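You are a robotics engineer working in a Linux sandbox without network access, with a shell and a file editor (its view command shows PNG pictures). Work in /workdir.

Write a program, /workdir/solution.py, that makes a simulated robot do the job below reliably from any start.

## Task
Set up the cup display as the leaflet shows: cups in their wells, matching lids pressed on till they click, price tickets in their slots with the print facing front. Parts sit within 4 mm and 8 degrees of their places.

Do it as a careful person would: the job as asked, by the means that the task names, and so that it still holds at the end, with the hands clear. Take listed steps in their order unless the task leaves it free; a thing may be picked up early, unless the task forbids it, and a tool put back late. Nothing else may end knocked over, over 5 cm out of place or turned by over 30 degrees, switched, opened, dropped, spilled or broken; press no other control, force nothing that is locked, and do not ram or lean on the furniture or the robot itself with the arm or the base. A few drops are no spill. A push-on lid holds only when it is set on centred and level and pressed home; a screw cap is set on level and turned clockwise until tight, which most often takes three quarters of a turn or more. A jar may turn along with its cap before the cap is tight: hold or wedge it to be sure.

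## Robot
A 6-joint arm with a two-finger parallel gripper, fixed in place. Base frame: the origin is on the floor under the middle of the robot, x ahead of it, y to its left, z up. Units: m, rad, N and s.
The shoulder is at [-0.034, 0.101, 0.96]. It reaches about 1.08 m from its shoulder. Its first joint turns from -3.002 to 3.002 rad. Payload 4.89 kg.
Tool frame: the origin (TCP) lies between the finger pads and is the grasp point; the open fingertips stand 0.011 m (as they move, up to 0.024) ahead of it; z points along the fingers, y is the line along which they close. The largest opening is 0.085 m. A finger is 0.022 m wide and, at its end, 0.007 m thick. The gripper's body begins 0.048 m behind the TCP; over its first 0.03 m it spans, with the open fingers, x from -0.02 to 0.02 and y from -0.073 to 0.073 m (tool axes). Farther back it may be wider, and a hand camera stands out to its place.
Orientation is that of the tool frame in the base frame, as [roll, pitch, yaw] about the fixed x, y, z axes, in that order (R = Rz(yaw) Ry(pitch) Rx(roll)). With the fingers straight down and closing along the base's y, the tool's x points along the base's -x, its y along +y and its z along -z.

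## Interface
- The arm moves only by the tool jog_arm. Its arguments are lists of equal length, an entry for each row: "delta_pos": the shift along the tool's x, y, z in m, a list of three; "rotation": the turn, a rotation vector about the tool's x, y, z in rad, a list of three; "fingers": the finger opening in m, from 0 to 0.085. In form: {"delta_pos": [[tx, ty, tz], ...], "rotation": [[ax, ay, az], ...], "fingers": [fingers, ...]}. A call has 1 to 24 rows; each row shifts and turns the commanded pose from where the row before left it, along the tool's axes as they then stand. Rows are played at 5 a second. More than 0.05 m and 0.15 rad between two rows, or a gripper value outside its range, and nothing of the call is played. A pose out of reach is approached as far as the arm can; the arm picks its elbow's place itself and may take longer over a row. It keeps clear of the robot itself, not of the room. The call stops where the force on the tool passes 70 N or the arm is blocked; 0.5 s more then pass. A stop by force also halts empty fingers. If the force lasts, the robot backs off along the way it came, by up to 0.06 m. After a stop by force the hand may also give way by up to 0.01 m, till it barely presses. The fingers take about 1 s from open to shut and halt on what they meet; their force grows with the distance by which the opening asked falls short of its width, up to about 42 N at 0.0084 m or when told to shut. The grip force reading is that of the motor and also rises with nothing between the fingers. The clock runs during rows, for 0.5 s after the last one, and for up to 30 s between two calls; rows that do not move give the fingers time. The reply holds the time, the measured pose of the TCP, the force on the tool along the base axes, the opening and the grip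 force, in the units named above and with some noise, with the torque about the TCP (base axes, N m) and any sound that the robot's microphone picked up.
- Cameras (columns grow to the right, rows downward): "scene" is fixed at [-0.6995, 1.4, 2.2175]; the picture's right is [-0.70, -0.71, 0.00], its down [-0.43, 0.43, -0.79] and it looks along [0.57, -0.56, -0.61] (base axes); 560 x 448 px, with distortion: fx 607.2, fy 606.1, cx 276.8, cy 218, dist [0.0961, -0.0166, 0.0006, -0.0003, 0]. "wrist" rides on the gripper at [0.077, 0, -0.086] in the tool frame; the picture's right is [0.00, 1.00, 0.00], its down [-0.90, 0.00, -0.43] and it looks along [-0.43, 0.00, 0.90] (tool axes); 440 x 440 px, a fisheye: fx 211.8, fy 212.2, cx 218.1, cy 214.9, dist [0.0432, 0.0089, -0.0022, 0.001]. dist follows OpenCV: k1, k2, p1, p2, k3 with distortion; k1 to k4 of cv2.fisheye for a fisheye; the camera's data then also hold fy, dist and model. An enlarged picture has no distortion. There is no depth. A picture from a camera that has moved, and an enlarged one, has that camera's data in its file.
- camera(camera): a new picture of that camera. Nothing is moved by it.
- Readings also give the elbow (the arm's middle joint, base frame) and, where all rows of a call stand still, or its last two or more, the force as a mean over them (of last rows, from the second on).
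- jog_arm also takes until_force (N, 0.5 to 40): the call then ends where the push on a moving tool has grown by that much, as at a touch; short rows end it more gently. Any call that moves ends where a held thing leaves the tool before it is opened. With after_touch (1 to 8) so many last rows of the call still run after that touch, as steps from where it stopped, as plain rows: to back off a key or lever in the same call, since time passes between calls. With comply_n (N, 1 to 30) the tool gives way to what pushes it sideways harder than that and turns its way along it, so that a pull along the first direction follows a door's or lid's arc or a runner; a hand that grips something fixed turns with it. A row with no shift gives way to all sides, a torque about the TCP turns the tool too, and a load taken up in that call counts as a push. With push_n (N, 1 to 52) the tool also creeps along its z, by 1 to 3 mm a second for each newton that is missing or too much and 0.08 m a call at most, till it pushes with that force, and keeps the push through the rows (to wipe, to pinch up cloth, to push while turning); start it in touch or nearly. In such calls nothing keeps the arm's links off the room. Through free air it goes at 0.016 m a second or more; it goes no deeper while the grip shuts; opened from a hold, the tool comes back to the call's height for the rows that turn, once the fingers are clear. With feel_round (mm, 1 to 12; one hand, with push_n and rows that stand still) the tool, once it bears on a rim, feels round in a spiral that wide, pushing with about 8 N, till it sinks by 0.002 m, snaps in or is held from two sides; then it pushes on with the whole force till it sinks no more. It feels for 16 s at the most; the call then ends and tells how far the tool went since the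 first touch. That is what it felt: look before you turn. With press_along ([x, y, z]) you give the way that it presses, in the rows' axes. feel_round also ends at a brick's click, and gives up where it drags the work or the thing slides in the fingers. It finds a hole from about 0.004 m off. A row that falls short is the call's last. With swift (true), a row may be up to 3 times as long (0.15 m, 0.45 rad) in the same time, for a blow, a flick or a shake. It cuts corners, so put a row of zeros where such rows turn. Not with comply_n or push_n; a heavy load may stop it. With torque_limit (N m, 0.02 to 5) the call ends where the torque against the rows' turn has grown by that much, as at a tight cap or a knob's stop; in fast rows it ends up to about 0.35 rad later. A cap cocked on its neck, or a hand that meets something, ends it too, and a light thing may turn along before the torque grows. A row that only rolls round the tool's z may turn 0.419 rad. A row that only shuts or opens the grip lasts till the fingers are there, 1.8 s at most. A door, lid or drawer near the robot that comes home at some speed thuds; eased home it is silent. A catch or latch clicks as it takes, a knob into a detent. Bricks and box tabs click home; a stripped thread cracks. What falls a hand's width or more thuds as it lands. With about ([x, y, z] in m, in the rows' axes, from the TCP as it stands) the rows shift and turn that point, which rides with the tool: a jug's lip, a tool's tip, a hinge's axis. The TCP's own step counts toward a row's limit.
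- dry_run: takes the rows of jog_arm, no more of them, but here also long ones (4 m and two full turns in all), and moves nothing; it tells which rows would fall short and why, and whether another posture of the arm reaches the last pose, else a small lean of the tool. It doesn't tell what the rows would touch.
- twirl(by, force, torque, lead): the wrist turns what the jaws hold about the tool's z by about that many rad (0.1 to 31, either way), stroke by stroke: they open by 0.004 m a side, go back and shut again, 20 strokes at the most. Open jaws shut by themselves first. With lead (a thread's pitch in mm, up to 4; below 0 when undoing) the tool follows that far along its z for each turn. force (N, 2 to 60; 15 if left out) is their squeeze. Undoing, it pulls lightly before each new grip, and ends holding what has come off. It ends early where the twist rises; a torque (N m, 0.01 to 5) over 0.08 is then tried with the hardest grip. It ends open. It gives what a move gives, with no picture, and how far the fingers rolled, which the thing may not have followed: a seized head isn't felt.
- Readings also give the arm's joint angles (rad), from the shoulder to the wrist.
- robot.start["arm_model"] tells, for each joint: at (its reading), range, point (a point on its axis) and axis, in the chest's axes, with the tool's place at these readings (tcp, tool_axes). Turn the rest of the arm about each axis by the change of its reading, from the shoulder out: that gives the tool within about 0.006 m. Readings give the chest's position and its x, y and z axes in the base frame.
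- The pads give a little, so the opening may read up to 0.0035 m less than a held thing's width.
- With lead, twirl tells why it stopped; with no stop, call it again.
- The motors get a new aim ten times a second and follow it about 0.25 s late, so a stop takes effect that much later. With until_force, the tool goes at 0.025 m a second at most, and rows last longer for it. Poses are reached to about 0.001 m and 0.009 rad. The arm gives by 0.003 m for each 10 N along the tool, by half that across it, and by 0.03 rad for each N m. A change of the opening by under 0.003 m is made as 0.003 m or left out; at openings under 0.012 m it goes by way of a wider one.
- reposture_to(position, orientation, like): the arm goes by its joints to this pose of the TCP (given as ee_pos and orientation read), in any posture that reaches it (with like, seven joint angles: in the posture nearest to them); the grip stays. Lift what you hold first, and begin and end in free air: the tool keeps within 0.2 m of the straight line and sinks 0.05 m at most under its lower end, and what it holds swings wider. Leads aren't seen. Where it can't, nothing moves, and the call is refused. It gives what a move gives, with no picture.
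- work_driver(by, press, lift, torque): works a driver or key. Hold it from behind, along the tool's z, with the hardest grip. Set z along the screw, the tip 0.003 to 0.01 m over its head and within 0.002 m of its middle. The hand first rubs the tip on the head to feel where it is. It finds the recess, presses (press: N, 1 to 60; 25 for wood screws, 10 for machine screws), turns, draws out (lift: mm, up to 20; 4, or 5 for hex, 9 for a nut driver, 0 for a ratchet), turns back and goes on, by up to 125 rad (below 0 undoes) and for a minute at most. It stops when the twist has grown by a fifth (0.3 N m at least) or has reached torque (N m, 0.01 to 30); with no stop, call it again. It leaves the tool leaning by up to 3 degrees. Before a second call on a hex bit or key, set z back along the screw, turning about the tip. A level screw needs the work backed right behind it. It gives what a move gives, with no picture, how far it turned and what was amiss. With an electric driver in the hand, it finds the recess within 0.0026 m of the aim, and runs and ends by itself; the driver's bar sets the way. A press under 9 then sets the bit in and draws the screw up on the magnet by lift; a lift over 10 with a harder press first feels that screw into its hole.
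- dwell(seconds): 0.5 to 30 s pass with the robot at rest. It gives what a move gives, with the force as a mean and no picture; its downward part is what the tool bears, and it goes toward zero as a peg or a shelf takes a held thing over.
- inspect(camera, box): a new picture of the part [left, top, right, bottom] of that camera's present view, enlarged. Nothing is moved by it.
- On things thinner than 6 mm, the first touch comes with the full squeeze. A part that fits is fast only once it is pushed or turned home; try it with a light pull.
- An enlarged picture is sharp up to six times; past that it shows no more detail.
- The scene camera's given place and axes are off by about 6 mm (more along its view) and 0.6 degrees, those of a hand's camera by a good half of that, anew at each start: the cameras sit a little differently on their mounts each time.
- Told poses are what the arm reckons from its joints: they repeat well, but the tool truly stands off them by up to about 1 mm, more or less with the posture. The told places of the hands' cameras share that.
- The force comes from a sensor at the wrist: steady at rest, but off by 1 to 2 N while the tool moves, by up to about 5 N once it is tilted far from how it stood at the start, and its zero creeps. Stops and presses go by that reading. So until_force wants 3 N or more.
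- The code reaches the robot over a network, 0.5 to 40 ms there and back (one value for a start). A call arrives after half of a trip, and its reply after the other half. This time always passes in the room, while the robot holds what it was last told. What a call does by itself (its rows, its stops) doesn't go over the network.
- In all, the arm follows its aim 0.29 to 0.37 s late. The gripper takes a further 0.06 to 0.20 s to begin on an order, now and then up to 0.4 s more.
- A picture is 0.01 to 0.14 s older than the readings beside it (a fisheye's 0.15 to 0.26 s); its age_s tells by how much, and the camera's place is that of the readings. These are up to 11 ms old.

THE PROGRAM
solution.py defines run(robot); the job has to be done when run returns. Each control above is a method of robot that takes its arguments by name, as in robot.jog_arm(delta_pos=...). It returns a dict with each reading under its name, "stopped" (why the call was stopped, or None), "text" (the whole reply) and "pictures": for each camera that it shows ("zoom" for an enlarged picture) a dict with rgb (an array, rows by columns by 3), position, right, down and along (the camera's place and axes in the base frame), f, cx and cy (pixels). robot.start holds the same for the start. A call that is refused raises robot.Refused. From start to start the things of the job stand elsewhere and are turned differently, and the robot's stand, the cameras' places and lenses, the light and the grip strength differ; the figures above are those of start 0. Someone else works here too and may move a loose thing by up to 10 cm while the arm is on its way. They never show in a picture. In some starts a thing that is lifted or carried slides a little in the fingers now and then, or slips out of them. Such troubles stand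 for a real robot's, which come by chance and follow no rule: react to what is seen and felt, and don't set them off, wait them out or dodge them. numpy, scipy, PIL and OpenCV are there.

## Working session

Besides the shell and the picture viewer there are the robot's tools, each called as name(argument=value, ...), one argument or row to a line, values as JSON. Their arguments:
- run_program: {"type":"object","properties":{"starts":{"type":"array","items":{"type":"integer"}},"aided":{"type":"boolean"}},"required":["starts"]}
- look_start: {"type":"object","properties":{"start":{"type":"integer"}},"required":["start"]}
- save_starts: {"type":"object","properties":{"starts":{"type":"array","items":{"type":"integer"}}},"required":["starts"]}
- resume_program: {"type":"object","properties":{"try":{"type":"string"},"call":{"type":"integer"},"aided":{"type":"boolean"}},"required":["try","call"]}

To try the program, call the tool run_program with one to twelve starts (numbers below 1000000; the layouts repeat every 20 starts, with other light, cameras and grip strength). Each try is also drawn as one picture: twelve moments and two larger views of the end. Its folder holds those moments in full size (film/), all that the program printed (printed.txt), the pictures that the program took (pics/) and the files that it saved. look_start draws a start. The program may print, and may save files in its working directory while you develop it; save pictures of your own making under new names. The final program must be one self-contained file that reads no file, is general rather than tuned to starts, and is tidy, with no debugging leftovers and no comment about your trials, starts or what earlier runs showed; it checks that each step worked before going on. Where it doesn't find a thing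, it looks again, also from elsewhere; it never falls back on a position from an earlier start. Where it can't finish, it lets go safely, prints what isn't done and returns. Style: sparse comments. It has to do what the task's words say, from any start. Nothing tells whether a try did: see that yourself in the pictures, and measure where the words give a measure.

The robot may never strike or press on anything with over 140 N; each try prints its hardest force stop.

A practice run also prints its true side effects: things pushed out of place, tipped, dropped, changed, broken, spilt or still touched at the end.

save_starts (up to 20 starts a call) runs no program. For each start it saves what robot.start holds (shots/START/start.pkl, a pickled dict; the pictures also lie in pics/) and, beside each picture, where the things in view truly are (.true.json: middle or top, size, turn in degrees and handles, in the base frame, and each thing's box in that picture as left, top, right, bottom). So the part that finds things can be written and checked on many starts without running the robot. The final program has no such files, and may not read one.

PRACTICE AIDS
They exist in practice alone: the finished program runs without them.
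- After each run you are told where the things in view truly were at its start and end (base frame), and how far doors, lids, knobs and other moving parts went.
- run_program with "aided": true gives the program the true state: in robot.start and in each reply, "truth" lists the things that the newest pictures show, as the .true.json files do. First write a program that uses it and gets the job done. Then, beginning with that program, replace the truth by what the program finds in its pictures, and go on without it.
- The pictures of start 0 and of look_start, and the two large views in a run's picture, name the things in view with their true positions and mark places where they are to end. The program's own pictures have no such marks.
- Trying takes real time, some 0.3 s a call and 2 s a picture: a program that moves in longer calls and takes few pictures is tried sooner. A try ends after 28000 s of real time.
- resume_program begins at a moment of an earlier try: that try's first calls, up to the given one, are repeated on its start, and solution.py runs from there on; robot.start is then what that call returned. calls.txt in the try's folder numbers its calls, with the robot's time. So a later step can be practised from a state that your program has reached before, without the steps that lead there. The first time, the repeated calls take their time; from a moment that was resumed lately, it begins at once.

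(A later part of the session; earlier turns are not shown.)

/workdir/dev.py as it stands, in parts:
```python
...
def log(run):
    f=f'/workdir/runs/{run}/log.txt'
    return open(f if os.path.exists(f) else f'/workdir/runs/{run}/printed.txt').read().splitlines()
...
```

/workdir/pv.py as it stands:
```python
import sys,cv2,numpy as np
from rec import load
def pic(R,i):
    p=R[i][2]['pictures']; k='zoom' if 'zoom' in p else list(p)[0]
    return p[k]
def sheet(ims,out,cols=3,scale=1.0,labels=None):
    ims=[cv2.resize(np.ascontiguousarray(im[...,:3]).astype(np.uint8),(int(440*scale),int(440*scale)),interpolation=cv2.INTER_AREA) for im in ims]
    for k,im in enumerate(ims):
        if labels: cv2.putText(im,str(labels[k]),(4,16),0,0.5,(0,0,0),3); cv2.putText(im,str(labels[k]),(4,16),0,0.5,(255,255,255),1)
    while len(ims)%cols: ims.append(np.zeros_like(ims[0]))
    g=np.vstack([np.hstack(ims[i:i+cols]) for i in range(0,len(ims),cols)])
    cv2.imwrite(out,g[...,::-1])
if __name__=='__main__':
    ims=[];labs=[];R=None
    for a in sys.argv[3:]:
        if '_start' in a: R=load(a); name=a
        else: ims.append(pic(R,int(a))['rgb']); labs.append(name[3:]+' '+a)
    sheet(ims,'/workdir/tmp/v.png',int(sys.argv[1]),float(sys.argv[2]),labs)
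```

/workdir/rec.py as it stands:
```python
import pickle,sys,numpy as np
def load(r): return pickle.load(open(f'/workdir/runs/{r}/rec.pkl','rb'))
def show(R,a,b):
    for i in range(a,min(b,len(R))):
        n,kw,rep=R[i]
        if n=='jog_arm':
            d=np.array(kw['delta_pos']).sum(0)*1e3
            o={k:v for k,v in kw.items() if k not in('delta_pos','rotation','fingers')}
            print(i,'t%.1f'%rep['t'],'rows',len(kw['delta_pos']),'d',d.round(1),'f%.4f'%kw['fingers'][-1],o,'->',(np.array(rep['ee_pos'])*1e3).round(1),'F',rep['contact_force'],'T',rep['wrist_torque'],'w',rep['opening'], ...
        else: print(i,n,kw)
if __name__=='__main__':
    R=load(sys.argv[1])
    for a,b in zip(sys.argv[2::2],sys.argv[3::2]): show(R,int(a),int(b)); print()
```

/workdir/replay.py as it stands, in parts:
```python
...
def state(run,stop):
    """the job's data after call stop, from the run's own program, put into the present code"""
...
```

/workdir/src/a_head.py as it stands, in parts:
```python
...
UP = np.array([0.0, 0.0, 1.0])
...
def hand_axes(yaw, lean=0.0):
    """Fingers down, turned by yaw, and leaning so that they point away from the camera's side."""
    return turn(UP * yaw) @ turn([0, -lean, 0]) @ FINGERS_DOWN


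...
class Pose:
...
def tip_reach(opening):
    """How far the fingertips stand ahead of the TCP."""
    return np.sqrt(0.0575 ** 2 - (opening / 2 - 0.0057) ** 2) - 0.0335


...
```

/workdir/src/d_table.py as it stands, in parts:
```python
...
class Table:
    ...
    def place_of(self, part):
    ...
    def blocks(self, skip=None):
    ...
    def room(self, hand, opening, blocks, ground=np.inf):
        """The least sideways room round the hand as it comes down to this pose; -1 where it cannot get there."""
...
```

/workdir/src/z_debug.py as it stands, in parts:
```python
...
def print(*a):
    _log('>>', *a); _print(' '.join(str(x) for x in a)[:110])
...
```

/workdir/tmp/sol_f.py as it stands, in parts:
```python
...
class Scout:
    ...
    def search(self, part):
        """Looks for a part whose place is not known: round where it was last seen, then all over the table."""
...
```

run_program(
  starts=[5,8,0,3,6,7,9,11,12,14],
)

```text
start 5: the program ran to its end; ended at 720 s after 713 calls; force stops 0; side effects: none; picture: runs/026_start5/film.png
truly, at the start (base frame, m): yellow cup middle [0.555, 0.49, 0.749], turned -90.0 degrees; red cup middle [0.47, 0.407, 0.752], turned -90.0 degrees; green cup middle [0.64, 0.407, 0.754], turned -90.0 degrees; orange cup middle [0.47, 0.49, 0.757], turned -90.0 degrees; blue cup middle [0.64, 0.49, 0.76], turned -90.0 degrees; purple cup middle [0.555, 0.407, 0.762], turned -90.0 degrees; yellow price ticket middle [0.467, 0.165, 0.752], turned -90.0 degrees; red price ticket middle [0.467, 0.034, 0.752], turned -90.0 degrees; green price ticket middle [0.467, 0.295, 0.752], turned -90.0 degrees; orange price ticket middle [0.467, -0.031, 0.752], turned -90.0 degrees; blue price ticket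 middle [0.467, 0.099, 0.752], turned -90.0 degrees; purple price ticket middle [0.467, 0.23, 0.752], turned -90.0 degrees; yellow lid middle [0.465, -0.228, 0.737], turned -90.0 degrees; red lid middle [0.631, -0.246, 0.737], turned 141.0 degrees; green lid middle [0.552, -0.143, 0.737], turned -90.0 degrees; orange lid middle [0.639, -0.143, 0.737], turned -90.0 degrees
truly, at the end (base frame, m): yellow cup middle [0.62, 0.301, 0.771], turned -89.0 degrees; red cup middle [0.621, 0.234, 0.774], turned -87.0 degrees; green cup middle [0.621, 0.166, 0.776], turned -90.0 degrees; orange cup middle [0.621, 0.097, 0.779], turned -89.0 degrees; blue cup middle [0.621, 0.03, 0.782], turned -88.0 degrees; purple cup middle [0.622, -0.037, 0.784], turned -89.0 degrees; yellow price ticket middle [0.551, 0.301, 0.755], turned -90.0 degrees; red price ticket middle [0.551, 0.235, 0.755], turned -90.0 degrees; green price ticket middle [0.551, 0.166, 0.755], turned -90.0 degrees; orange price ticket middle [0.551, 0.099, 0.755], turned -90.0 degrees; blue price ticket middle [0.551, 0.031, 0.755], turned -90.0 degrees; purple price ticket middle [0.551, -0.037, 0.755], turned -90.0 degrees; yellow lid middle [0.62, 0.301, 0.787], turned -148.0 degrees; red lid middle [0.621, 0.234, 0.792], turned 142.0 degrees; green lid middle [0.621, 0.166, 0.797], turned 169.0 degrees; orange lid middle [0.621, 0.097, 0.803], turned -130.0 degrees
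green lid: INJECTED drop at 0.43
purple ticket: INJECTED drop at -0.12
blue ticket: INJECTED drop at -0.13
green ticket: INJECTED drop at 0.77
The display is set up.

start 8: the program ran to its end; ended at 1008 s after 931 calls; force stops 0; side effects: none; picture: runs/026_start8/film.png
truly, at the start (base frame, m): yellow cup middle [0.605, 0.44, 0.749], turned -90.0 degrees; red cup middle [0.52, 0.357, 0.752], turned -90.0 degrees; green cup middle [0.69, 0.357, 0.754], turned -90.0 degrees; orange cup middle [0.52, 0.44, 0.757], turned -90.0 degrees; blue cup middle [0.69, 0.44, 0.76], turned -90.0 degrees; purple cup middle [0.605, 0.357, 0.762], turned -90.0 degrees; yellow price ticket middle [0.517, 0.115, 0.752], turned -90.0 degrees; red price ticket middle [0.517, -0.016, 0.752], turned -90.0 degrees; green price ticket middle [0.517, 0.245, 0.752], turned -90.0 degrees; orange price ticket middle [0.517, -0.081, 0.752], turned -90.0 degrees; blue price ticket middle [0.517, 0.049, 0.752], turned -90.0 degrees; purple price ticket middle [0.517, 0.18, 0.752], turned -90.0 degrees; yellow lid middle [0.515, -0.278, 0.737], turned -90.0 degrees; red lid middle [0.689, -0.278, 0.737], turned -90.0 degrees; green lid middle [0.602, -0.193, 0.737], turned -90.0 degrees; orange lid middle [0.689, -0.193, 0.737], turned -90.0 degrees
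truly, at the end (base frame, m): yellow cup middle [0.67, 0.251, 0.771], turned -90.0 degrees; red cup middle [0.671, 0.183, 0.774], turned -91.0 degrees; green cup middle [0.67, 0.116, 0.776], turned -90.0 degrees; orange cup middle [0.672, 0.047, 0.779], turned -89.0 degrees; blue cup middle [0.67, -0.02, 0.782], turned -90.0 degrees; purple cup middle [0.672, -0.088, 0.784], turned -159.0 degrees; yellow price ticket middle [0.602, 0.252, 0.755], turned -90.0 degrees; red price ticket middle [0.601, 0.184, 0.755], turned -90.0 degrees; green price ticket middle [0.601, 0.116, 0.755], turned -90.0 degrees; orange price ticket middle [0.601, 0.049, 0.755], turned -90.0 degrees; blue price ticket middle [0.601, -0.02, 0.755], turned -90.0 degrees; purple price ticket middle [0.601, -0.087, 0.755], turned -90.0 degrees; yellow lid middle [0.67, 0.251, 0.787], turned -90.0 degrees; red lid middle [0.671, 0.183, 0.792], turned -71.0 degrees; green lid middle [0.67, 0.116, 0.797], turned -90.0 degrees; orange lid middle [0.672, 0.047, 0.803], turned -128.0 degrees
purple cup: INJECTED drop at 0.82
purple cup: the hand has no room to put it in
yellow cup: INJECTED drop at 0.81
purple lid: INJECTED drop at -0.15
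blue ticket: INJECTED drop at 0.86
orange ticket: INJECTED drop at 0.35
green ticket: INJECTED drop at 0.66
yellow ticket: INJECTED drop at 0.18
The display is set up.

start 0: the program ran to its end; ended at 1054 s after 1038 calls; force stops 0; side effects: none; picture: runs/026_start0/film.png
truly, at the start (base frame, m): yellow cup middle [0.555, 0.49, 0.749], turned -90.0 degrees; red cup middle [0.47, 0.407, 0.752], turned -90.0 degrees; green cup middle [0.626, 0.389, 0.754], turned 16.0 degrees; orange cup middle [0.468, 0.481, 0.757], turned -63.0 degrees; blue cup middle [0.64, 0.49, 0.76], turned -90.0 degrees; purple cup middle [0.555, 0.407, 0.762], turned -90.0 degrees; yellow price ticket middle [0.467, 0.165, 0.752], turned -90.0 degrees; red price ticket middle [0.467, 0.034, 0.752], turned -90.0 degrees; green price ticket middle [0.467, 0.295, 0.752], turned -90.0 degrees; orange price ticket middle [0.467, -0.031, 0.752], turned -90.0 degrees; blue price ticket middle [0.467, 0.099, 0.752], turned -90.0 degrees; purple price ticket middle [0.467, 0.23, 0.752], turned -90.0 degrees; yellow lid middle [0.465, -0.228, 0.737], turned -90.0 degrees; red lid middle [0.639, -0.228, 0.737], turned -90.0 degrees; green lid middle [0.552, -0.143, 0.737], turned -90.0 degrees; orange lid middle [0.639, -0.143, 0.737], turned -90.0 degrees
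truly, at the end (base frame, m): yellow cup middle [0.621, 0.302, 0.771], turned -67.0 degrees; red cup middle [0.622, 0.234, 0.774], turned -90.0 degrees; green cup middle [0.621, 0.166, 0.776], turned 15.0 degrees; orange cup middle [0.622, 0.099, 0.779], turned -63.0 degrees; blue cup middle [0.622, 0.031, 0.782], turned -90.0 degrees; purple cup middle [0.622, -0.037, 0.784], turned -79.0 degrees; yellow price ticket middle [0.551, 0.302, 0.755], turned -90.0 degrees; red price ticket middle [0.552, 0.234, 0.755], turned -90.0 degrees; green price ticket middle [0.551, 0.166, 0.755], turned -90.0 degrees; orange price ticket middle [0.551, 0.099, 0.755], turned -90.0 degrees; blue price ticket middle [0.551, 0.03, 0.755], turned -90.0 degrees; purple price ticket middle [0.551, -0.037, 0.755], turned -90.0 degrees; yellow lid middle [0.621, 0.302, 0.787], turned -90.0 degrees; red lid middle [0.622, 0.234, 0.792], turned -80.0 degrees; green lid middle [0.621, 0.166, 0.797], turned -105.0 degrees; orange lid middle [0.622, 0.099, 0.803], turned -140.0 degrees
purple cup: INJECTED drop at 0.71
red cup: INJECTED drop at 0.00
yellow cup: the way was cut short: stopped in row 10: the held thing left the tool; the commanded pose is now 
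blue lid: INJECTED drop at -0.07
blue ticket: INJECTED drop at 0.76
red ticket: INJECTED drop at 0.25
yellow ticket: INJECTED drop at 0.83
yellow ticket: the hand has no room to take it
yellow ticket: the hand has no room to take it
The display is set up.

start 3: the program ran to its end; ended at 761 s after 753 calls; force stops 0; side effects: none; picture: runs/026_start3/film.png
truly, at the start (base frame, m): yellow cup middle [0.705, 0.34, 0.749], turned -90.0 degrees; red cup middle [0.62, 0.257, 0.752], turned -90.0 degrees; green cup middle [0.782, 0.272, 0.754], turned -169.0 degrees; orange cup middle [0.62, 0.34, 0.757], turned -90.0 degrees; blue cup middle [0.79, 0.34, 0.76], turned -90.0 degrees; purple cup middle [0.705, 0.257, 0.762], turned -90.0 degrees; yellow price ticket middle [0.617, 0.015, 0.752], turned -90.0 degrees; red price ticket middle [0.617, -0.116, 0.752], turned -90.0 degrees; green price ticket middle [0.617, 0.145, 0.752], turned -90.0 degrees; orange price ticket middle [0.617, -0.181, 0.752], turned -90.0 degrees; blue price ticket middle [0.617, -0.051, 0.752], turned -90.0 degrees; purple price ticket middle [0.617, 0.08, 0.752], turned -90.0 degrees; yellow lid middle [0.615, -0.378, 0.737], turned -90.0 degrees; red lid middle [0.795, -0.364, 0.737], turned -81.0 degrees; green lid middle [0.702, -0.293, 0.737], turned -90.0 degrees; orange lid middle [0.789, -0.293, 0.737], turned -90.0 degrees
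truly, at the end (base frame, m): yellow cup middle [0.771, 0.152, 0.771], turned -89.0 degrees; red cup middle [0.771, 0.083, 0.774], turned -91.0 degrees; green cup middle [0.771, 0.016, 0.776], turned -169.0 degrees; orange cup middle [0.772, -0.053, 0.779], turned -91.0 degrees; blue cup middle [0.77, -0.12, 0.782], turned -90.0 degrees; purple cup middle [0.771, -0.189, 0.784], turned -90.0 degrees; yellow price ticket middle [0.701, 0.151, 0.755], turned -90.0 degrees; red price ticket middle [0.701, 0.083, 0.755], turned -90.0 degrees; green price ticket middle [0.701, 0.016, 0.755], turned -90.0 degrees; orange price ticket middle [0.701, -0.051, 0.755], turned -90.0 degrees; blue price ticket middle [0.701, -0.119, 0.755], turned -90.0 degrees; purple price ticket middle [0.701, -0.187, 0.755], turned -90.0 degrees; yellow lid middle [0.771, 0.152, 0.787], turned -146.0 degrees; red lid middle [0.771, 0.083, 0.792], turned -34.0 degrees; green lid middle [0.771, 0.016, 0.797], turned -90.0 degrees; orange lid middle [0.772, -0.053, 0.803], turned -131.0 degrees
purple ticket: INJECTED drop at 0.89
green ticket: INJECTED drop at 0.36
The display is set up.

start 6: the program ran to its end; ended at 794 s after 749 calls; force stops 0; side effects: none; picture: runs/026_start6/film.png
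truly, at the start (base frame, m): yellow cup middle [0.655, 0.39, 0.749], turned -90.0 degrees; red cup middle [0.57, 0.307, 0.752], turned -90.0 degrees; green cup middle [0.754, 0.321, 0.754], turned -56.0 degrees; orange cup middle [0.561, 0.378, 0.757], turned -9.0 degrees; blue cup middle [0.74, 0.39, 0.76], turned -90.0 degrees; purple cup middle [0.655, 0.307, 0.762], turned -90.0 degrees; yellow price ticket middle [0.567, 0.065, 0.752], turned -90.0 degrees; red price ticket middle [0.567, -0.066, 0.752], turned -90.0 degrees; green price ticket middle [0.567, 0.195, 0.752], turned -90.0 degrees; orange price ticket middle [0.567, -0.131, 0.752], turned -90.0 degrees; blue price ticket middle [0.567, -0.001, 0.752], turned -90.0 degrees; purple price ticket middle [0.567, 0.13, 0.752], turned -90.0 degrees; yellow lid middle [0.565, -0.328, 0.737], turned -90.0 degrees; red lid middle [0.739, -0.328, 0.737], turned -90.0 degrees; green lid middle [0.652, -0.243, 0.737], turned -90.0 degrees; orange lid middle [0.739, -0.243, 0.737], turned -90.0 degrees
truly, at the end (base frame, m): yellow cup middle [0.72, 0.201, 0.771], turned -91.0 degrees; red cup middle [0.721, 0.134, 0.774], turned -90.0 degrees; green cup middle [0.721, 0.065, 0.776], turned -56.0 degrees; orange cup middle [0.72, -0.002, 0.779], turned -9.0 degrees; blue cup middle [0.721, -0.07, 0.782], turned -90.0 degrees; purple cup middle [0.722, -0.138, 0.784], turned -91.0 degrees; yellow price ticket middle [0.651, 0.202, 0.755], turned -90.0 degrees; red price ticket middle [0.651, 0.133, 0.755], turned -89.0 degrees; green price ticket middle [0.651, 0.065, 0.755], turned -90.0 degrees; orange price ticket middle [0.651, -0.001, 0.755], turned -90.0 degrees; blue price ticket middle [0.651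, -0.07, 0.755], turned -90.0 degrees; purple price ticket middle [0.651, -0.137, 0.755], turned -90.0 degrees; yellow lid middle [0.72, 0.201, 0.787], turned -77.0 degrees; red lid middle [0.721, 0.134, 0.792], turned -70.0 degrees; green lid middle [0.721, 0.065, 0.797], turned -89.0 degrees; orange lid middle [0.72, -0.002, 0.803], turned -130.0 degrees
orange cup: INJECTED drop at 0.12
blue ticket: INJECTED drop at 0.49
green ticket: INJECTED drop at 0.19
red ticket: INJECTED drop at 0.36
The display is set up.

start 7: the program ran to its end; ended at 909 s after 863 calls; force stops 0; side effects: none; picture: runs/026_start7/film.png
truly, at the start (base frame, m): yellow cup middle [0.7, 0.402, 0.749], turned -145.0 degrees; red cup middle [0.62, 0.307, 0.752], turned -90.0 degrees; green cup middle [0.79, 0.307, 0.754], turned -90.0 degrees; orange cup middle [0.62, 0.39, 0.757], turned -90.0 degrees; blue cup middle [0.79, 0.39, 0.76], turned -90.0 degrees; purple cup middle [0.691, 0.304, 0.762], turned 12.0 degrees; yellow price ticket middle [0.617, 0.065, 0.752], turned -90.0 degrees; red price ticket middle [0.617, -0.066, 0.752], turned -90.0 degrees; green price ticket middle [0.617, 0.195, 0.752], turned -90.0 degrees; orange price ticket middle [0.617, -0.131, 0.752], turned -90.0 degrees; blue price ticket middle [0.617, -0.001, 0.752], turned -90.0 degrees; purple price ticket middle [0.617, 0.13, 0.752], turned -90.0 degrees; yellow lid middle [0.615, -0.328, 0.737], turned -90.0 degrees; red lid middle [0.789, -0.328, 0.737], turned -90.0 degrees; green lid middle [0.702, -0.243, 0.737], turned -90.0 degrees; orange lid middle [0.789, -0.243, 0.737], turned -90.0 degrees
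truly, at the end (base frame, m): yellow cup middle [0.771, 0.202, 0.771], turned -144.0 degrees; red cup middle [0.77, 0.135, 0.774], turned -90.0 degrees; green cup middle [0.771, 0.066, 0.776], turned -90.0 degrees; orange cup middle [0.771, -0.003, 0.779], turned 145.0 degrees; blue cup middle [0.771, -0.069, 0.782], turned -92.0 degrees; purple cup middle [0.772, -0.137, 0.784], turned 13.0 degrees; yellow price ticket middle [0.701, 0.201, 0.755], turned -90.0 degrees; red price ticket middle [0.701, 0.134, 0.755], turned -90.0 degrees; green price ticket middle [0.702, 0.066, 0.755], turned -90.0 degrees; orange price ticket middle [0.702, -0.001, 0.755], turned -90.0 degrees; blue price ticket middle [0.701, -0.069, 0.755], turned -90.0 degrees; purple price ticket middle [0.701, -0.138, 0.755], turned -90.0 degrees; yellow lid middle [0.771, 0.202, 0.787], turned 179.0 degrees; red lid middle [0.77, 0.135, 0.792], turned -165.0 degrees; green lid middle [0.771, 0.066, 0.797], turned -90.0 degrees; orange lid middle [0.771, -0.003, 0.803], turned -101.0 degrees
orange cup: INJECTED drop at 0.17
orange lid: INJECTED drop at 0.22
red lid: INJECTED drop at 0.11
yellow lid: INJECTED drop at 0.20
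purple ticket: INJECTED drop at -0.14
orange ticket: INJECTED drop at 0.74
yellow ticket: INJECTED drop at 0.14
The display is set up.

start 9: the program ran to its end; ended at 943 s after 882 calls; force stops 0; side effects: none; picture: runs/026_start9/film.png
truly, at the start (base frame, m): yellow cup middle [0.655, 0.49, 0.749], turned -90.0 degrees; red cup middle [0.569, 0.388, 0.752], turned -157.0 degrees; green cup middle [0.74, 0.407, 0.754], turned -90.0 degrees; orange cup middle [0.58, 0.508, 0.757], turned -117.0 degrees; blue cup middle [0.74, 0.49, 0.76], turned -90.0 degrees; purple cup middle [0.655, 0.407, 0.762], turned -90.0 degrees; yellow price ticket middle [0.567, 0.165, 0.752], turned -90.0 degrees; red price ticket middle [0.567, 0.034, 0.752], turned -90.0 degrees; green price ticket middle [0.567, 0.295, 0.752], turned -90.0 degrees; orange price ticket middle [0.567, -0.031, 0.752], turned -90.0 degrees; blue price ticket middle [0.567, 0.099, 0.752], turned -90.0 degrees; purple price ticket middle [0.567, 0.23, 0.752], turned -90.0 degrees; yellow lid middle [0.582, -0.241, 0.737], turned 166.0 degrees; red lid middle [0.739, -0.228, 0.737], turned -90.0 degrees; green lid middle [0.652, -0.143, 0.737], turned -90.0 degrees; orange lid middle [0.739, -0.143, 0.737], turned -90.0 degrees
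truly, at the end (base frame, m): yellow cup middle [0.721, 0.302, 0.771], turned -90.0 degrees; red cup middle [0.722, 0.234, 0.774], turned -157.0 degrees; green cup middle [0.721, 0.166, 0.776], turned -90.0 degrees; orange cup middle [0.721, 0.099, 0.779], turned -46.0 degrees; blue cup middle [0.722, 0.03, 0.782], turned -91.0 degrees; purple cup middle [0.722, -0.038, 0.784], turned -89.0 degrees; yellow price ticket middle [0.651, 0.301, 0.755], turned -90.0 degrees; red price ticket middle [0.65, 0.233, 0.755], turned -90.0 degrees; green price ticket middle [0.651, 0.166, 0.755], turned -90.0 degrees; orange price ticket middle [0.651, 0.098, 0.755], turned -90.0 degrees; blue price ticket middle [0.651, 0.03, 0.755], turned -90.0 degrees; purple price ticket middle [0.651, -0.038, 0.755], turned -90.0 degrees; yellow lid middle [0.721, 0.302, 0.787], turned 166.0 degrees; red lid middle [0.722, 0.234, 0.792], turned -80.0 degrees; green lid middle [0.721, 0.166, 0.797], turned -90.0 degrees; orange lid middle [0.721, 0.099, 0.803], turned -130.0 degrees
orange cup: INJECTED drop at 0.59
orange cup: the hand has no room to take it
orange cup: the hand has no room to take it
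red lid: INJECTED drop at -0.02
blue ticket: INJECTED drop at 0.24
orange ticket: INJECTED drop at 0.83
green ticket: INJECTED drop at 0.19
red ticket: INJECTED drop at 0.24
The display is set up.

start 11: the program ran to its end; ended at 707 s after 677 calls; force stops 0; side effects: none; picture: runs/026_start11/film.png
truly, at the start (base frame, m): yellow cup middle [0.705, 0.49, 0.749], turned -90.0 degrees; red cup middle [0.637, 0.407, 0.752], turned -27.0 degrees; green cup middle [0.79, 0.407, 0.754], turned -90.0 degrees; orange cup middle [0.62, 0.49, 0.757], turned -90.0 degrees; blue cup middle [0.79, 0.49, 0.76], turned -90.0 degrees; purple cup middle [0.705, 0.407, 0.762], turned -90.0 degrees; yellow price ticket middle [0.617, 0.165, 0.752], turned -90.0 degrees; red price ticket middle [0.617, 0.034, 0.752], turned -90.0 degrees; green price ticket middle [0.617, 0.295, 0.752], turned -90.0 degrees; orange price ticket middle [0.617, -0.031, 0.752], turned -90.0 degrees; blue price ticket middle [0.617, 0.099, 0.752], turned -90.0 degrees; purple price ticket middle [0.617, 0.23, 0.752], turned -90.0 degrees; yellow lid middle [0.597, -0.247, 0.737], turned 138.0 degrees; red lid middle [0.789, -0.228, 0.737], turned -90.0 degrees; green lid middle [0.702, -0.143, 0.737], turned -90.0 degrees; orange lid middle [0.789, -0.143, 0.737], turned -90.0 degrees
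truly, at the end (base frame, m): yellow cup middle [0.771, 0.302, 0.771], turned -90.0 degrees; red cup middle [0.772, 0.234, 0.774], turned -25.0 degrees; green cup middle [0.77, 0.166, 0.776], turned -90.0 degrees; orange cup middle [0.772, 0.099, 0.779], turned 148.0 degrees; blue cup middle [0.772, 0.03, 0.782], turned -90.0 degrees; purple cup middle [0.772, -0.037, 0.784], turned -90.0 degrees; yellow price ticket middle [0.701, 0.302, 0.755], turned -90.0 degrees; red price ticket middle [0.701, 0.234, 0.755], turned -90.0 degrees; green price ticket middle [0.701, 0.167, 0.755], turned -90.0 degrees; orange price ticket middle [0.701, 0.099, 0.755], turned -90.0 degrees; blue price ticket middle [0.701, 0.031, 0.755], turned -90.0 degrees; purple price ticket middle [0.701, -0.037, 0.755], turned -90.0 degrees; yellow lid middle [0.771, 0.302, 0.787], turned 138.0 degrees; red lid middle [0.772, 0.234, 0.792], turned -58.0 degrees; green lid middle [0.77, 0.166, 0.797], turned -90.0 degrees; orange lid middle [0.772, 0.099, 0.803], turned -129.0 degrees
orange cup: INJECTED drop at 0.53
purple ticket: INJECTED drop at -0.09
green ticket: INJECTED drop at 0.18
red ticket: INJECTED drop at 0.49
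The display is set up.

start 12: the program ran to its end; ended at 716 s after 659 calls; force stops 0; side effects: none; picture: runs/026_start12/film.png
truly, at the start (base frame, m): yellow cup middle [0.555, 0.39, 0.749], turned -90.0 degrees; red cup middle [0.47, 0.307, 0.752], turned -90.0 degrees; green cup middle [0.64, 0.307, 0.754], turned -90.0 degrees; orange cup middle [0.47, 0.39, 0.757], turned -90.0 degrees; blue cup middle [0.64, 0.39, 0.76], turned -90.0 degrees; purple cup middle [0.555, 0.307, 0.762], turned -90.0 degrees; yellow price ticket middle [0.467, 0.065, 0.752], turned -90.0 degrees; red price ticket middle [0.467, -0.066, 0.752], turned -90.0 degrees; green price ticket middle [0.467, 0.195, 0.752], turned -90.0 degrees; orange price ticket middle [0.467, -0.131, 0.752], turned -90.0 degrees; blue price ticket middle [0.467, -0.001, 0.752], turned -90.0 degrees; purple price ticket middle [0.467, 0.13, 0.752], turned -90.0 degrees; yellow lid middle [0.479, -0.341, 0.737], turned -34.0 degrees; red lid middle [0.639, -0.328, 0.737], turned -90.0 degrees; green lid middle [0.538, -0.247, 0.737], turned 5.0 degrees; orange lid middle [0.639, -0.243, 0.737], turned -90.0 degrees
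truly, at the end (base frame, m): yellow cup middle [0.62, 0.202, 0.771], turned -90.0 degrees; red cup middle [0.621, 0.133, 0.774], turned -90.0 degrees; green cup middle [0.621, 0.065, 0.776], turned -89.0 degrees; orange cup middle [0.62, -0.001, 0.779], turned -91.0 degrees; blue cup middle [0.62, -0.071, 0.782], turned -90.0 degrees; purple cup middle [0.62, -0.137, 0.784], turned -90.0 degrees; yellow price ticket middle [0.551, 0.202, 0.755], turned -90.0 degrees; red price ticket middle [0.551, 0.135, 0.755], turned -90.0 degrees; green price ticket middle [0.551, 0.066, 0.755], turned -90.0 degrees; orange price ticket middle [0.551, -0.002, 0.755], turned -90.0 degrees; blue price ticket middle [0.551, -0.069, 0.755], turned -90.0 degrees; purple price ticket middle [0.553, -0.137, 0.755], turned -90.0 degrees; yellow lid middle [0.62, 0.202, 0.787], turned -34.0 degrees; red lid middle [0.621, 0.133, 0.792], turned -70.0 degrees; green lid middle [0.621, 0.065, 0.797], turned 5.0 degrees; orange lid middle [0.62, -0.001, 0.803], turned -141.0 degrees
blue lid: INJECTED drop at 0.74
purple ticket: INJECTED drop at 0.42
red ticket: INJECTED drop at -0.17
The display is set up.

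start 14: the program ran to its end; ended at 656 s after 650 calls; force stops 0; side effects: none; picture: runs/026_start14/film.png
truly, at the start (base frame, m): yellow cup middle [0.655, 0.44, 0.749], turned -90.0 degrees; red cup middle [0.57, 0.357, 0.752], turned -90.0 degrees; green cup middle [0.74, 0.357, 0.754], turned -90.0 degrees; orange cup middle [0.57, 0.44, 0.757], turned -90.0 degrees; blue cup middle [0.745, 0.459, 0.76], turned -104.0 degrees; purple cup middle [0.655, 0.357, 0.762], turned -90.0 degrees; yellow price ticket middle [0.567, 0.115, 0.752], turned -90.0 degrees; red price ticket middle [0.567, -0.016, 0.752], turned -90.0 degrees; green price ticket middle [0.567, 0.245, 0.752], turned -90.0 degrees; orange price ticket middle [0.567, -0.081, 0.752], turned -90.0 degrees; blue price ticket middle [0.567, 0.049, 0.752], turned -90.0 degrees; purple price ticket middle [0.567, 0.18, 0.752], turned -90.0 degrees; yellow lid middle [0.569, -0.293, 0.737], turned -168.0 degrees; red lid middle [0.739, -0.278, 0.737], turned -90.0 degrees; green lid middle [0.652, -0.193, 0.737], turned -90.0 degrees; orange lid middle [0.739, -0.193, 0.737], turned -90.0 degrees
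truly, at the end (base frame, m): yellow cup middle [0.72, 0.251, 0.771], turned -90.0 degrees; red cup middle [0.721, 0.183, 0.774], turned -90.0 degrees; green cup middle [0.721, 0.116, 0.776], turned -89.0 degrees; orange cup middle [0.721, 0.049, 0.779], turned -89.0 degrees; blue cup middle [0.721, -0.02, 0.782], turned -105.0 degrees; purple cup middle [0.722, -0.087, 0.784], turned -90.0 degrees; yellow price ticket middle [0.651, 0.252, 0.755], turned -90.0 degrees; red price ticket middle [0.651, 0.184, 0.755], turned -90.0 degrees; green price ticket middle [0.651, 0.116, 0.755], turned -90.0 degrees; orange price ticket middle [0.651, 0.049, 0.755], turned -90.0 degrees; blue price ticket middle [0.651, -0.019, 0.755], turned -90.0 degrees; purple price ticket middle [0.651, -0.087, 0.755], turned -90.0 degrees; yellow lid middle [0.72, 0.251, 0.787], turned -168.0 degrees; red lid middle [0.721, 0.183, 0.792], turned -70.0 degrees; green lid middle [0.721, 0.116, 0.797], turned -90.0 degrees; orange lid middle [0.721, 0.049, 0.803], turned -130.0 degrees
blue cup: the way was cut short: stopped in row 4: the held thing left the tool; the commanded pose is now the
orange cup: INJECTED drop at 0.82
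red ticket: INJECTED drop at 0.11
The display is set up.
```

```bash
cd /workdir; grep -c INJECTED runs/026_*/log.txt | awk -F: '{s+=$2} END{print s}'; grep -c DETOUR runs/026_*/log.txt | tr '\n' ' '; grep "! dry" runs/026_*/log.txt | cut -c1-250| head; grep -n "purple ticket" -A0 runs/026_start12/log.txt | cut -c1-200; grep -n -A14 "purple ticket: INJ" runs/026_start12/log.txt | cut -c1-200;  grep -h "seated .* ticket" runs/02[0156]_*/log.txt | awk '{print}' | python3 -c "
import sys,re,numpy as np
v=[]
for l in sys.stdin:
    if 'True' not in l: continue
    m=re.findall(r'\[([^\]]*)\]',l); v.append([float(x) for x in (m[-2]+' '+m[-1]).split()])
v=np.array(v); print(len(v), np.percentile(abs(v),[50,95,99,100],axis=0).round(2))
"
```

```text
45
runs/026_start0/log.txt:2 runs/026_start11/log.txt:0 runs/026_start12/log.txt:0 runs/026_start14/log.txt:0 runs/026_start3/log.txt:0 runs/026_start5/log.txt:0 runs/026_start6/log.txt:0 runs/026_start7/log.txt:0 runs/026_start8/log.txt:0 runs/026_start9/log.txt:2 112:  [248 433s] confirm purple ticket True sup [0.97] [467.26 130.05 753.35] [ 0.   0.2 -0.2]
--
114:  [251 438s] pick purple ticket w 0.0022 f 27 yaw -90 lean -0 final True in_hand [-0.61  0.   29.55] [-127.3 -127.3    0. ]
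--
116:>> purple ticket: INJECTED drop at 0.42
117:  [264 461s] locate purple ticket at [505.69  42.22 748.59] True sup [0.38, 0.36, 0.36, 0.99, 1.0, 0.99, 0.99, 0.41, 0.37, -1.0, -1.0, -1.0, -1.0, -0.43, -0.37] [513.72  46.64 734.59] [ 0.1 90.  -
118:  [264 461s] search purple ticket [513.72  46.64 734.59] [ 0.1 90.  -0.1]
119:  [266 467s] confirm purple ticket True sup [0.91] [514.04  46.46 733.5 ] [ 0.1 90.  -0.1]
--
121:  [271 477s] pick purple ticket w 0.0439 f 10 yaw -0 lean -0 final False in_hand [-0.34  0.   20.6 ] [ -0. -90.  -0.]
--
124:  [285 503s] locate purple ticket at [460.54 391.25 748.59] True sup [0.28, 0.34, 0.29, 1.0, 1.0, 1.0, 1.0, 0.33, 1.0, -1.0, -1.0, -1.0, -1.0, -0.33, -1.0] [469.55 390.98 734.59] [ 69.3  69.3 -69.
125:  [285 503s] search purple ticket [469.55 390.98 734.59] [ 69.3  69.3 -69.3]
126:  [287 508s] confirm purple ticket True sup [0.74] [469.35 390.32 733.09] [ 69.3  69.3 -69.3]
--
128:  [292 518s] pick purple ticket w 0.0439 f 11 yaw -90 lean -57 final True in_hand [-4.92  0.   29.64] [   0.  -147.3   -0. ]
--
132:  [302 536s] seated purple ticket True sup 0.94 [2.09 0.39 0.23] [0.1 1.  0.1]
--
188:  [400 714s] seated purple ticket True sup 0.85 [0.8  0.27 1.74] [0.2 0.2 0.2]
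116:>> purple ticket: INJECTED drop at 0.42
117-  [264 461s] locate purple ticket at [505.69  42.22 748.59] True sup [0.38, 0.36, 0.36, 0.99, 1.0, 0.99, 0.99, 0.41, 0.37, -1.0, -1.0, -1.0, -1.0, -0.43, -0.37] [513.72  46.64 734.59] [ 0.1 90.  -
118-  [264 461s] search purple ticket [513.72  46.64 734.59] [ 0.1 90.  -0.1]
119-  [266 467s] confirm purple ticket True sup [0.91] [514.04  46.46 733.5 ] [ 0.1 90.  -0.1]
120-  [271 477s] close_on True w 0.0439 rise 45
121-  [271 477s] pick purple ticket w 0.0439 f 10 yaw -0 lean -0 final False in_hand [-0.34  0.   20.6 ] [ -0. -90.  -0.]
122-  [273 481s] weigh_grip True w 0.0439 sup [1.0, 1.0] change [ 0.12  0.43 -0.24] [0.1 0.1 0. ]
123-  [277 490s] set_down [470.11 390.29 734.59] [ 69.3  69.3 -69.3]
124-  [285 503s] locate purple ticket at [460.54 391.25 748.59] True sup [0.28, 0.34, 0.29, 1.0, 1.0, 1.0, 1.0, 0.33, 1.0, -1.0, -1.0, -1.0, -1.0, -0.33, -1.0] [469.55 390.98 734.59] [ 69.3  69.3 -69.
125-  [285 503s] search purple ticket [469.55 390.98 734.59] [ 69.3  69.3 -69.3]
126-  [287 508s] confirm purple ticket True sup [0.74] [469.35 390.32 733.09] [ 69.3  69.3 -69.3]
127-  [292 518s] close_on True w 0.0439 rise 45
128-  [292 518s] pick purple ticket w 0.0439 f 11 yaw -90 lean -57 final True in_hand [-4.92  0.   29.64] [   0.  -147.3   -0. ]
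129-  [295 526s] weigh_grip True w 0.0439 sup [0.64, 1.0] change [-0.82 -0.21  0.68] [-0.  -7.3  0.1]
130-  [295 526s] sees_stand True
507 [[0.45 0.34 1.12 0.1  0.2  0.1 ]
 [1.11 0.87 1.95 0.3  0.8  0.4 ]
 [1.8  1.23 2.17 0.4  1.2  0.5 ]
 [2.09 1.63 2.24 0.5  1.3  0.6 ]]
```

```bash
cd /workdir; sed -n 129,133p runs/026_start12/log.txt | cut -c1-200; python3 rec.py 026_start12 295 302 | cut -c1-200; ls runs/026_start12/ runs/026_start12/film; cat runs/026_start12/printed.txt | tail -5; cat t12.py
```

```text
  [295 526s] weigh_grip True w 0.0439 sup [0.64, 1.0] change [-0.82 -0.21  0.68] [-0.  -7.3  0.1]
  [295 526s] sees_stand True
  [298 531s] sink short -1.1 off [ 0.74 -0.12] F [1.2, -0.6, -0.3]
  [302 536s] seated purple ticket True sup 0.94 [2.09 0.39 0.23] [0.1 1.  0.1]
  [304 540s] confirm blue ticket True sup [1.0] [467.11  -0.6  753.29] [0.1 0.  0. ]
295 inspect {'camera': 'wrist', 'box': [136, 169, 295, 327]}
296 t526.9 rows 1 d [-1.5  0.2  1. ] f0.0400 {} -> [ 533.  -136.7  805.2] F [0.4, -0.6, -1.3] T [0.1, -0.06, 0.05] w 0.0439 11.0  
297 t528.3 rows 3 d [ 4.6 -0.   9.6] f0.0400 {'until_force': 4} -> [ 533.2 -136.9  795.2] F [1.2, -0.2, -0.8] T [0.03, 0.09, 0.04] w 0.0439 10.9  
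298 t531.0 rows 10 d [ 8.1 -0.  17.2] f0.0400 {'until_force': 4} -> [ 533.6 -137.   780.6] F [1.2, -0.6, -0.3] T [0.1, -0.01, 0.05] w 0.0439 11.4 stopped in row 10: the force on the tool changed by as
299 t532.5 rows 3 d [0. 0. 0.] f0.0520 {} -> [ 533.6 -137.   780.6] F [1.2, -0.4, -1.1] T [0.08, 0.07, 0.05] w 0.0526 0.0  
300 t534.5 rows 6 d [-17.    0.  -36.2] f0.0520 {} -> [ 533.1 -136.8  820.9] F [1.7, -0.3, -1.8] T [0.06, 0.08, 0.01] w 0.0526 0.1  
301 t535.8 rows 3 d [ -4.2  -1.6 -39.1] f0.0850 {} -> [ 520.2 -138.   857.9] F [1.2, -0.1, -1.4] T [0.03, 0.03, 0.02] w 0.0853 0.0  

runs/026_start12/:
calls.txt
film
film.png
log.txt
pics
printed.txt
rec.pkl
solution.py

runs/026_start12/film:
00_0s.png
01_27s.png
02_64s.png
03_88s.png
04_128s.png
05_165s.png
06_232s.png
07_287s.png
08_399s.png
09_493s.png
10_646s.png
11_716s.png
blue lid: INJECTED drop at 0.74
purple ticket: INJECTED drop at 0.42
red ticket: INJECTED drop at -0.17
The display is set up.
from dev import *
run=sys.argv[1]; R=load(run); cal=calib(run,R)
ims=[]
for i in map(int,sys.argv[2:]):
    v=view_at(R,i,cal); ims+= [v.rgb.astype(np.uint8), painted(v)]
h=max(i.shape[0] for i in ims)
ims=[cv2.resize(i,(448,448)) for i in ims]
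rows=[np.hstack(ims[k:k+4]+[np.zeros((448,448,3),np.uint8)]*(4-len(ims[k:k+4]))) for k in range(0,len(ims),4)]
cv2.imwrite('tmp/v.png',np.vstack(rows)[...,::-1])
```

```bash
cd /workdir; python3 - <<'EOF'
import pickle, numpy as np, cv2
R=pickle.load(open('runs/026_start12/rec.pkl','rb'))
ims=[R[i][2]['pictures']['zoom']['rgb'] for i in (295,302,400)]
cv2.imwrite('tmp/v.png',np.hstack([cv2.resize(np.asarray(i,np.uint8),(520,520)) for i in ims])[...,::-1])
EOF
```

```text
(no output)
```

View /workdir/tmp/v.png

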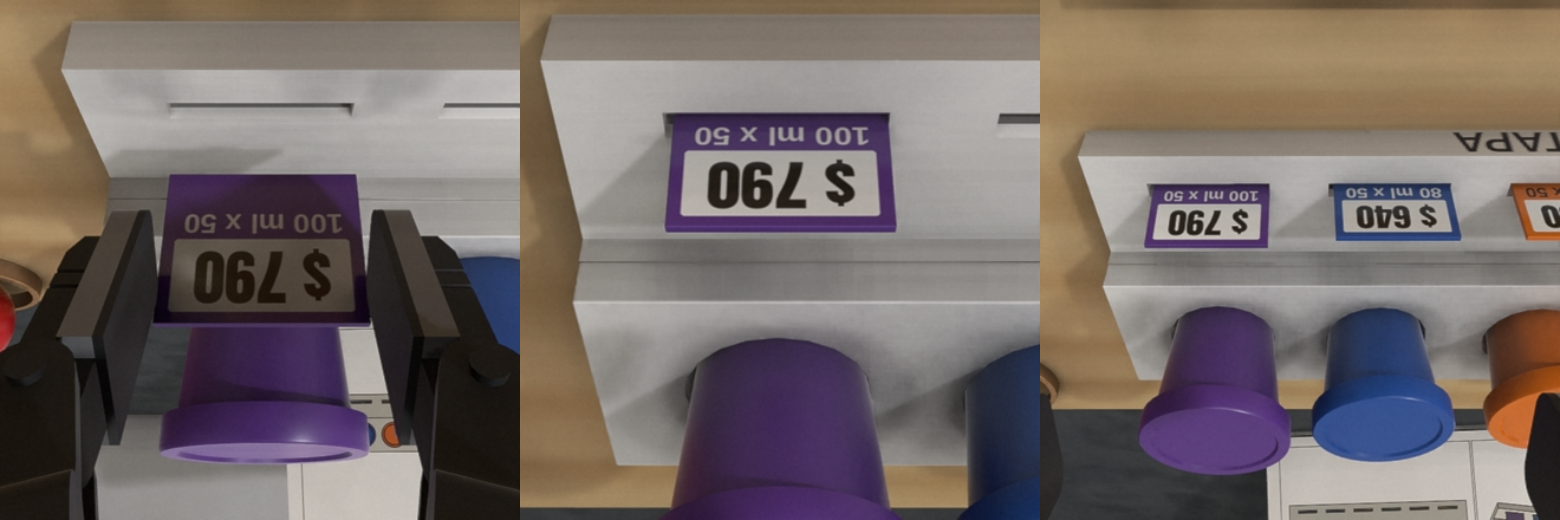

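```bash
cd /workdir; cat > t31.py <<'EOF'
import sys,re,glob,numpy as np
out=[]
for f in sorted(glob.glob(sys.argv[1]+'/log.txt')):
    L=open(f).read().splitlines(); last={}; edge={}
    for l in L:
        m=re.search(r'pick (\w+) ticket w ([\d.]+)',l)
        if m: edge[m.group(1)]=float(m.group(2))>0.01
        m=re.search(r'seated (\w+) ticket True',l)
        if m:
            b=re.findall(r'\[([^\]]*)\]',l); last[m.group(1)]=[float(x) for x in (b[-2]+' '+b[-1]).split()]
    if len(last)<6: continue
    s={k:v[0]*0.74+v[2]*0.67+v[4]*0.23 for k,v in last.items()}; med=np.median(list(s.values()))
    out+=[(s[k]-med,med,f.split('/')[1],k,edge.get(k)) for k in s]
for e in (False,True,None):
    v=np.array([o[0] for o in out if o[4] is e]); print(e,len(v),np.histogram(v,np.arange(-3.25,3.3,0.5))[0])
print(np.percentile([o[1] for o in out],[0,5,50,95,100]))
for o in out:
    if abs(o[0])>1.1: print('%.1f %.1f'%o[:2],*o[2:])
EOF
python3 t31.py 'runs/0[12][0-9]_*'; sed -n '/^def fit_outline/,/^def fit_part/p' src/b_vision.py
```

```text
False 460 [  0   0   0   1   2  55 350  37  11   3   1   0   0]
True 56 [ 0  0  0  1  5  4 28 10  2  2  3  1  0]
None 0 [0 0 0 0 0 0 0 0 0 0 0 0 0]
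[-1.02795  -0.82085  -0.432975 -0.02525   0.28605 ]
1.2 -0.4 012_start9 blue False
-1.3 -0.0 014_start24 green True
1.2 -0.7 018_start29 orange True
2.0 -0.2 018_start33 blue True
-1.2 -0.6 018_start4 blue True
1.4 -0.2 019_start40 yellow False
1.7 -0.1 020_start50 red False
-1.3 -0.5 021_start62 red False
1.9 -0.4 021_start65 blue False
1.6 -0.2 021_start71 orange True
2.0 -1.0 025_start2 green True
1.2 -0.2 025_start8 orange False
1.7 -0.6 026_start0 red False
2.5 -0.7 026_start12 purple True
1.4 -0.4 026_start7 orange True
1.1 -0.4 026_start7 green False
1.9 -0.4 026_start8 yellow True
def fit_outline(part, pose, views, spread, axes=np.eye(3), hidden=None, reaches=(6, 4, 2.5, 2, 2), by_colour=False):
    """Lays a part's outline on the edges in the views. Spread: how far it may shift and turn about the axes."""
    prior = pose
    hidden = hidden or [view.hand_mask for view in views]
    basis = np.kron(np.eye(2), axes.T) / np.array(spread)[:, None]
    support = shown = 0.0
    for reach in reaches:
        rows, offsets, total = [], [], 0
        for view, mask in zip(views, hidden):
            for (local, at, normals), rising in features(view, part, pose, mask, by_colour and reach > 3):
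                if not len(at):
                    continue
                offset, strength = view.edges(at, normals, reach, rising)
                world = pose(local)
                moves = [view.project(world + 1e-5 * axis) - at for axis in np.eye(3)]
                gradient = np.stack([(move * normals).sum(1) for move in moves], 1) / 1e-5
                found = strength > 1.8
                rows.append(np.hstack([gradient, np.cross(world - pose.p, gradient)])[found])
                offsets.append(offset[found])
                total += len(at)
        if total < 20 or sum(map(len, offsets)) < 8:
            return Fit(pose, 0.0, 0.0)
        rows, offsets, twist = np.vstack(rows), np.concatenate(offsets), np.zeros(6)
        for width in np.geomspace(reach, reach / 4, 6):
            weights = 0.5 / (1 + ((offsets - rows @ twist) / width) ** 2) ** 2
            twist = np.linalg.solve((rows.T * weights) @ rows + basis.T @ basis,
                                    (rows.T * weights) @ offsets + basis.T @ basis @ pose.twist_to(prior))
        pose = pose.nudged(twist)
        support, shown = (abs(offsets - rows @ twist) < 1).sum() / total, total / 160 / len(views)
    return Fit(pose, support, shown)


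def fit_part(part, pose, *arguments, **options):
```

```bash
cd /workdir; for x in "019_start40 yellow" "020_start50 red" "021_start65 blue" "021_start62 red" "025_start8 orange" "026_start7 green"; do set -- $x; echo "== $x"; grep -B5 "seated $2 ticket" runs/$1/log.txt | grep -v "sees_stand\|close_on\|seated .* lid" | head -5 | cut -c1-170; done; python3 - <<'EOF'
import re,glob,numpy as np
v=[]
for f in sorted(glob.glob('/workdir/runs/02[0-9]_*/log.txt')):
    thin=False
    for l in open(f):
        m=re.search(r'pick (\w+) (\w+) w ([\d.]+)',l)
        if m: thin=m.group(2)=='ticket' and float(m.group(3))<0.01
        m=re.search(r'sink short (\S+) off \[(.*?)\] F \[(.*?)\]',l)
        if m and thin: v.append([float(m.group(1))]+[float(x) for x in m.group(2).split()]+[float(x) for x in m.group(3).split(',')])
v=np.array(v); print(len(v)); print(np.percentile(v,[0,5,50,95,100],axis=0).round(2))
EOF
```

```text
== 019_start40 yellow
  [302 503s] pick yellow ticket w 0.0020 f 32 yaw -90 lean 0 final True in_hand [-0.19 -0.   30.25] [-127.3 -127.3    0. ]
  [304 506s] weigh_grip True w 0.0020 sup [] change [ 0.  -0.3 -0. ] [ 0. -0. -0.]
  [307 511s] sink short -0.5 off [0.2  0.05] F [0.0, 1.2, 1.0]
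  [311 518s] seated yellow ticket True sup 1.00 [ 1.5   0.54 -0.08] [ 0.1  1.1 -0.1]
  [313 520s] seated yellow ticket True sup 0.96 [1.09 0.24 0.43] [-0.2  0.5 -0.4]
== 020_start50 red
  [285 469s] pick red ticket w 0.0019 f 21 yaw -90 lean -0 final True in_hand [-0.14  0.   29.49] [127.3 127.3   0. ]
  [287 473s] weigh_grip True w 0.0019 sup [] change [-0.08 -0.5  -0.  ] [ 0. -0.  0.]
  [290 477s] sink short -0.1 off [0.06 0.31] F [0.0, 0.0, 0.2]
  [294 484s] seated red ticket True sup 1.00 [ 2.    0.89 -0.21] [0.1 1.2 0. ]
--
== 021_start65 blue
  [224 357s] pick blue ticket w 0.0021 f 16 yaw -90 lean 0 final True in_hand [ 0.01 -0.   30.4 ] [127.3 127.3   0. ]
  [226 360s] weigh_grip True w 0.0021 sup [] change [-0.08  0.4  -0.  ] [-0.  0.  0.]
  [229 365s] sink short -0.4 off [ 0.4  -0.03] F [-0.2, -0.4, 0.4]
  [234 375s] seated blue ticket True sup 1.00 [ 1.8   0.33 -0.25] [0.1 1.2 0.1]
--
== 021_start62 red
  [298 482s] pick red ticket w 0.0020 f 26 yaw -90 lean -0 final True in_hand [ 0.23  0.   29.51] [-127.3 -127.3    0. ]
  [300 486s] weigh_grip True w 0.0020 sup [] change [-0.16  0.2   0.  ] [-0.  0. -0.]
  [303 491s] sink short -0.2 off [ 0.81 -0.08] F [-1.2, 0.0, 0.7]
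  [307 498s] seated red ticket True sup 0.99 [-0.54  0.45 -1.57] [ 0.1 -0.8 -0. ]
--
== 025_start8 orange
  [246 405s] pick orange ticket w 0.0019 f 18 yaw -90 lean 0 final True in_hand [ 0.25 -0.   30.05] [-127.3 -127.3    0.1]
  [248 408s] weigh_grip True w 0.0019 sup [] change [ 0.24 -0.9  -0.  ] [-0.  0.  0.]
  [251 413s] sink short -0.3 off [ 0.12 -0.08] F [0.6, -0.1, 1.1]
  [256 423s] seated orange ticket True sup 1.00 [ 1.55 -0.65 -0.71] [ 0.1  1.  -0. ]
--
== 026_start7 green
  [435 752s] pick green ticket w 0.0021 f 33 yaw -90 lean -0 final True in_hand [ 0.31  0.   30.21] [-127.3 -127.3    0. ]
  [437 756s] weigh_grip True w 0.0021 sup [] change [ 0.08  0.5  -0.  ] [ 0.  0. -0.]
  [442 762s] sink short -0.3 off [0.19 0.34] F [-0.1, 0.2, 1.3]
  [446 770s] seated green ticket True sup 0.98 [ 1.18  0.27 -0.86] [-0.1  1.  -0.2]
--
278
[[-1.5  -0.73 -0.8  -1.4  -1.8  -0.7 ]
 [-0.7  -0.36 -0.55 -0.6  -1.   -0.11]
 [-0.3   0.14  0.    0.1  -0.1   0.7 ]
 [ 7.8   0.65  0.5   1.    0.6   1.7 ]
 [11.3   1.23  0.85  1.7   0.9   2.4 ]]
```

```bash
cd /workdir; cat > t32.py <<'EOF'
from dev import *
from replay import state
import re,glob
job,R,cal=state('026_start12',400); tb=job.table
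for t in tb.tickets:
    place=tb.place_of(t); out=[]
    for depth in (0.012,0.008,0.006):
        hand=Pose(place(UP*(t.height/2-depth+tip_reach(0.002))),hand_axes(tb.facing-np.pi/2))
        out.append([round(1e3*tb.room(hand,w,tb.blocks(t)),1) for w in (0.0065,0.014,0.018,0.022)])
    print(t.name,np.array(out).tolist())
v=[]
for f in sorted(glob.glob('runs/02[0-9]_*/log.txt')):
    prev=''
    for l in open(f):
        if re.search(r'seated (\w+) ticket True',l) and 'sink' in prev:
            b=re.findall(r'\[([^\]]*)\]',l); x=[float(x) for x in (b[-2]+' '+b[-1]).split()]; v.append(x[0]*0.74+x[2]*0.67+x[4]*0.23)
        prev=l
h,e=np.histogram(v,np.arange(-3,3.1,0.25)); print(list(zip(e.tolist(),h.tolist())))
EOF
python3 t32.py
```

```text
yellow ticket [[18.0, 14.0, 12.0, 10.0], [21.0, 17.0, 15.0, 13.0], [24.0, 20.0, 18.0, 16.0]]
red ticket [[18.0, 14.0, 12.0, 10.0], [21.0, 17.0, 15.0, 13.0], [24.0, 20.0, 18.0, 16.0]]
green ticket [[18.0, 14.0, 12.0, 10.0], [21.0, 17.0, 15.0, 13.0], [24.0, 20.0, 18.0, 16.0]]
orange ticket [[8.0, 4.0, 2.0, -0.0], [16.9, 12.9, 10.9, 8.9], [16.9, 12.9, 10.9, 8.9]]
blue ticket [[7.4, 3.4, 1.4, -0.6], [7.4, 3.4, 1.4, -0.6], [7.4, 3.4, 1.4, -0.6]]
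purple ticket [[6.0, 2.0, -0.0, -2.0], [6.0, 2.0, -0.0, -2.0], [6.0, 2.0, -0.0, -2.0]]
[(-3.0, 0), (-2.75, 0), (-2.5, 0), (-2.25, 0), (-2.0, 0), (-1.75, 3), (-1.5, 2), (-1.25, 18), (-1.0, 47), (-0.75, 68), (-0.5, 64), (-0.25, 43), (0.0, 16), (0.25, 6), (0.5, 5), (0.75, 5), (1.0, 4), (1.25, 4), (1.5, 2), (1.75, 1), (2.0, 0), (2.25, 0), (2.5, 0), (2.75, 0)]
```

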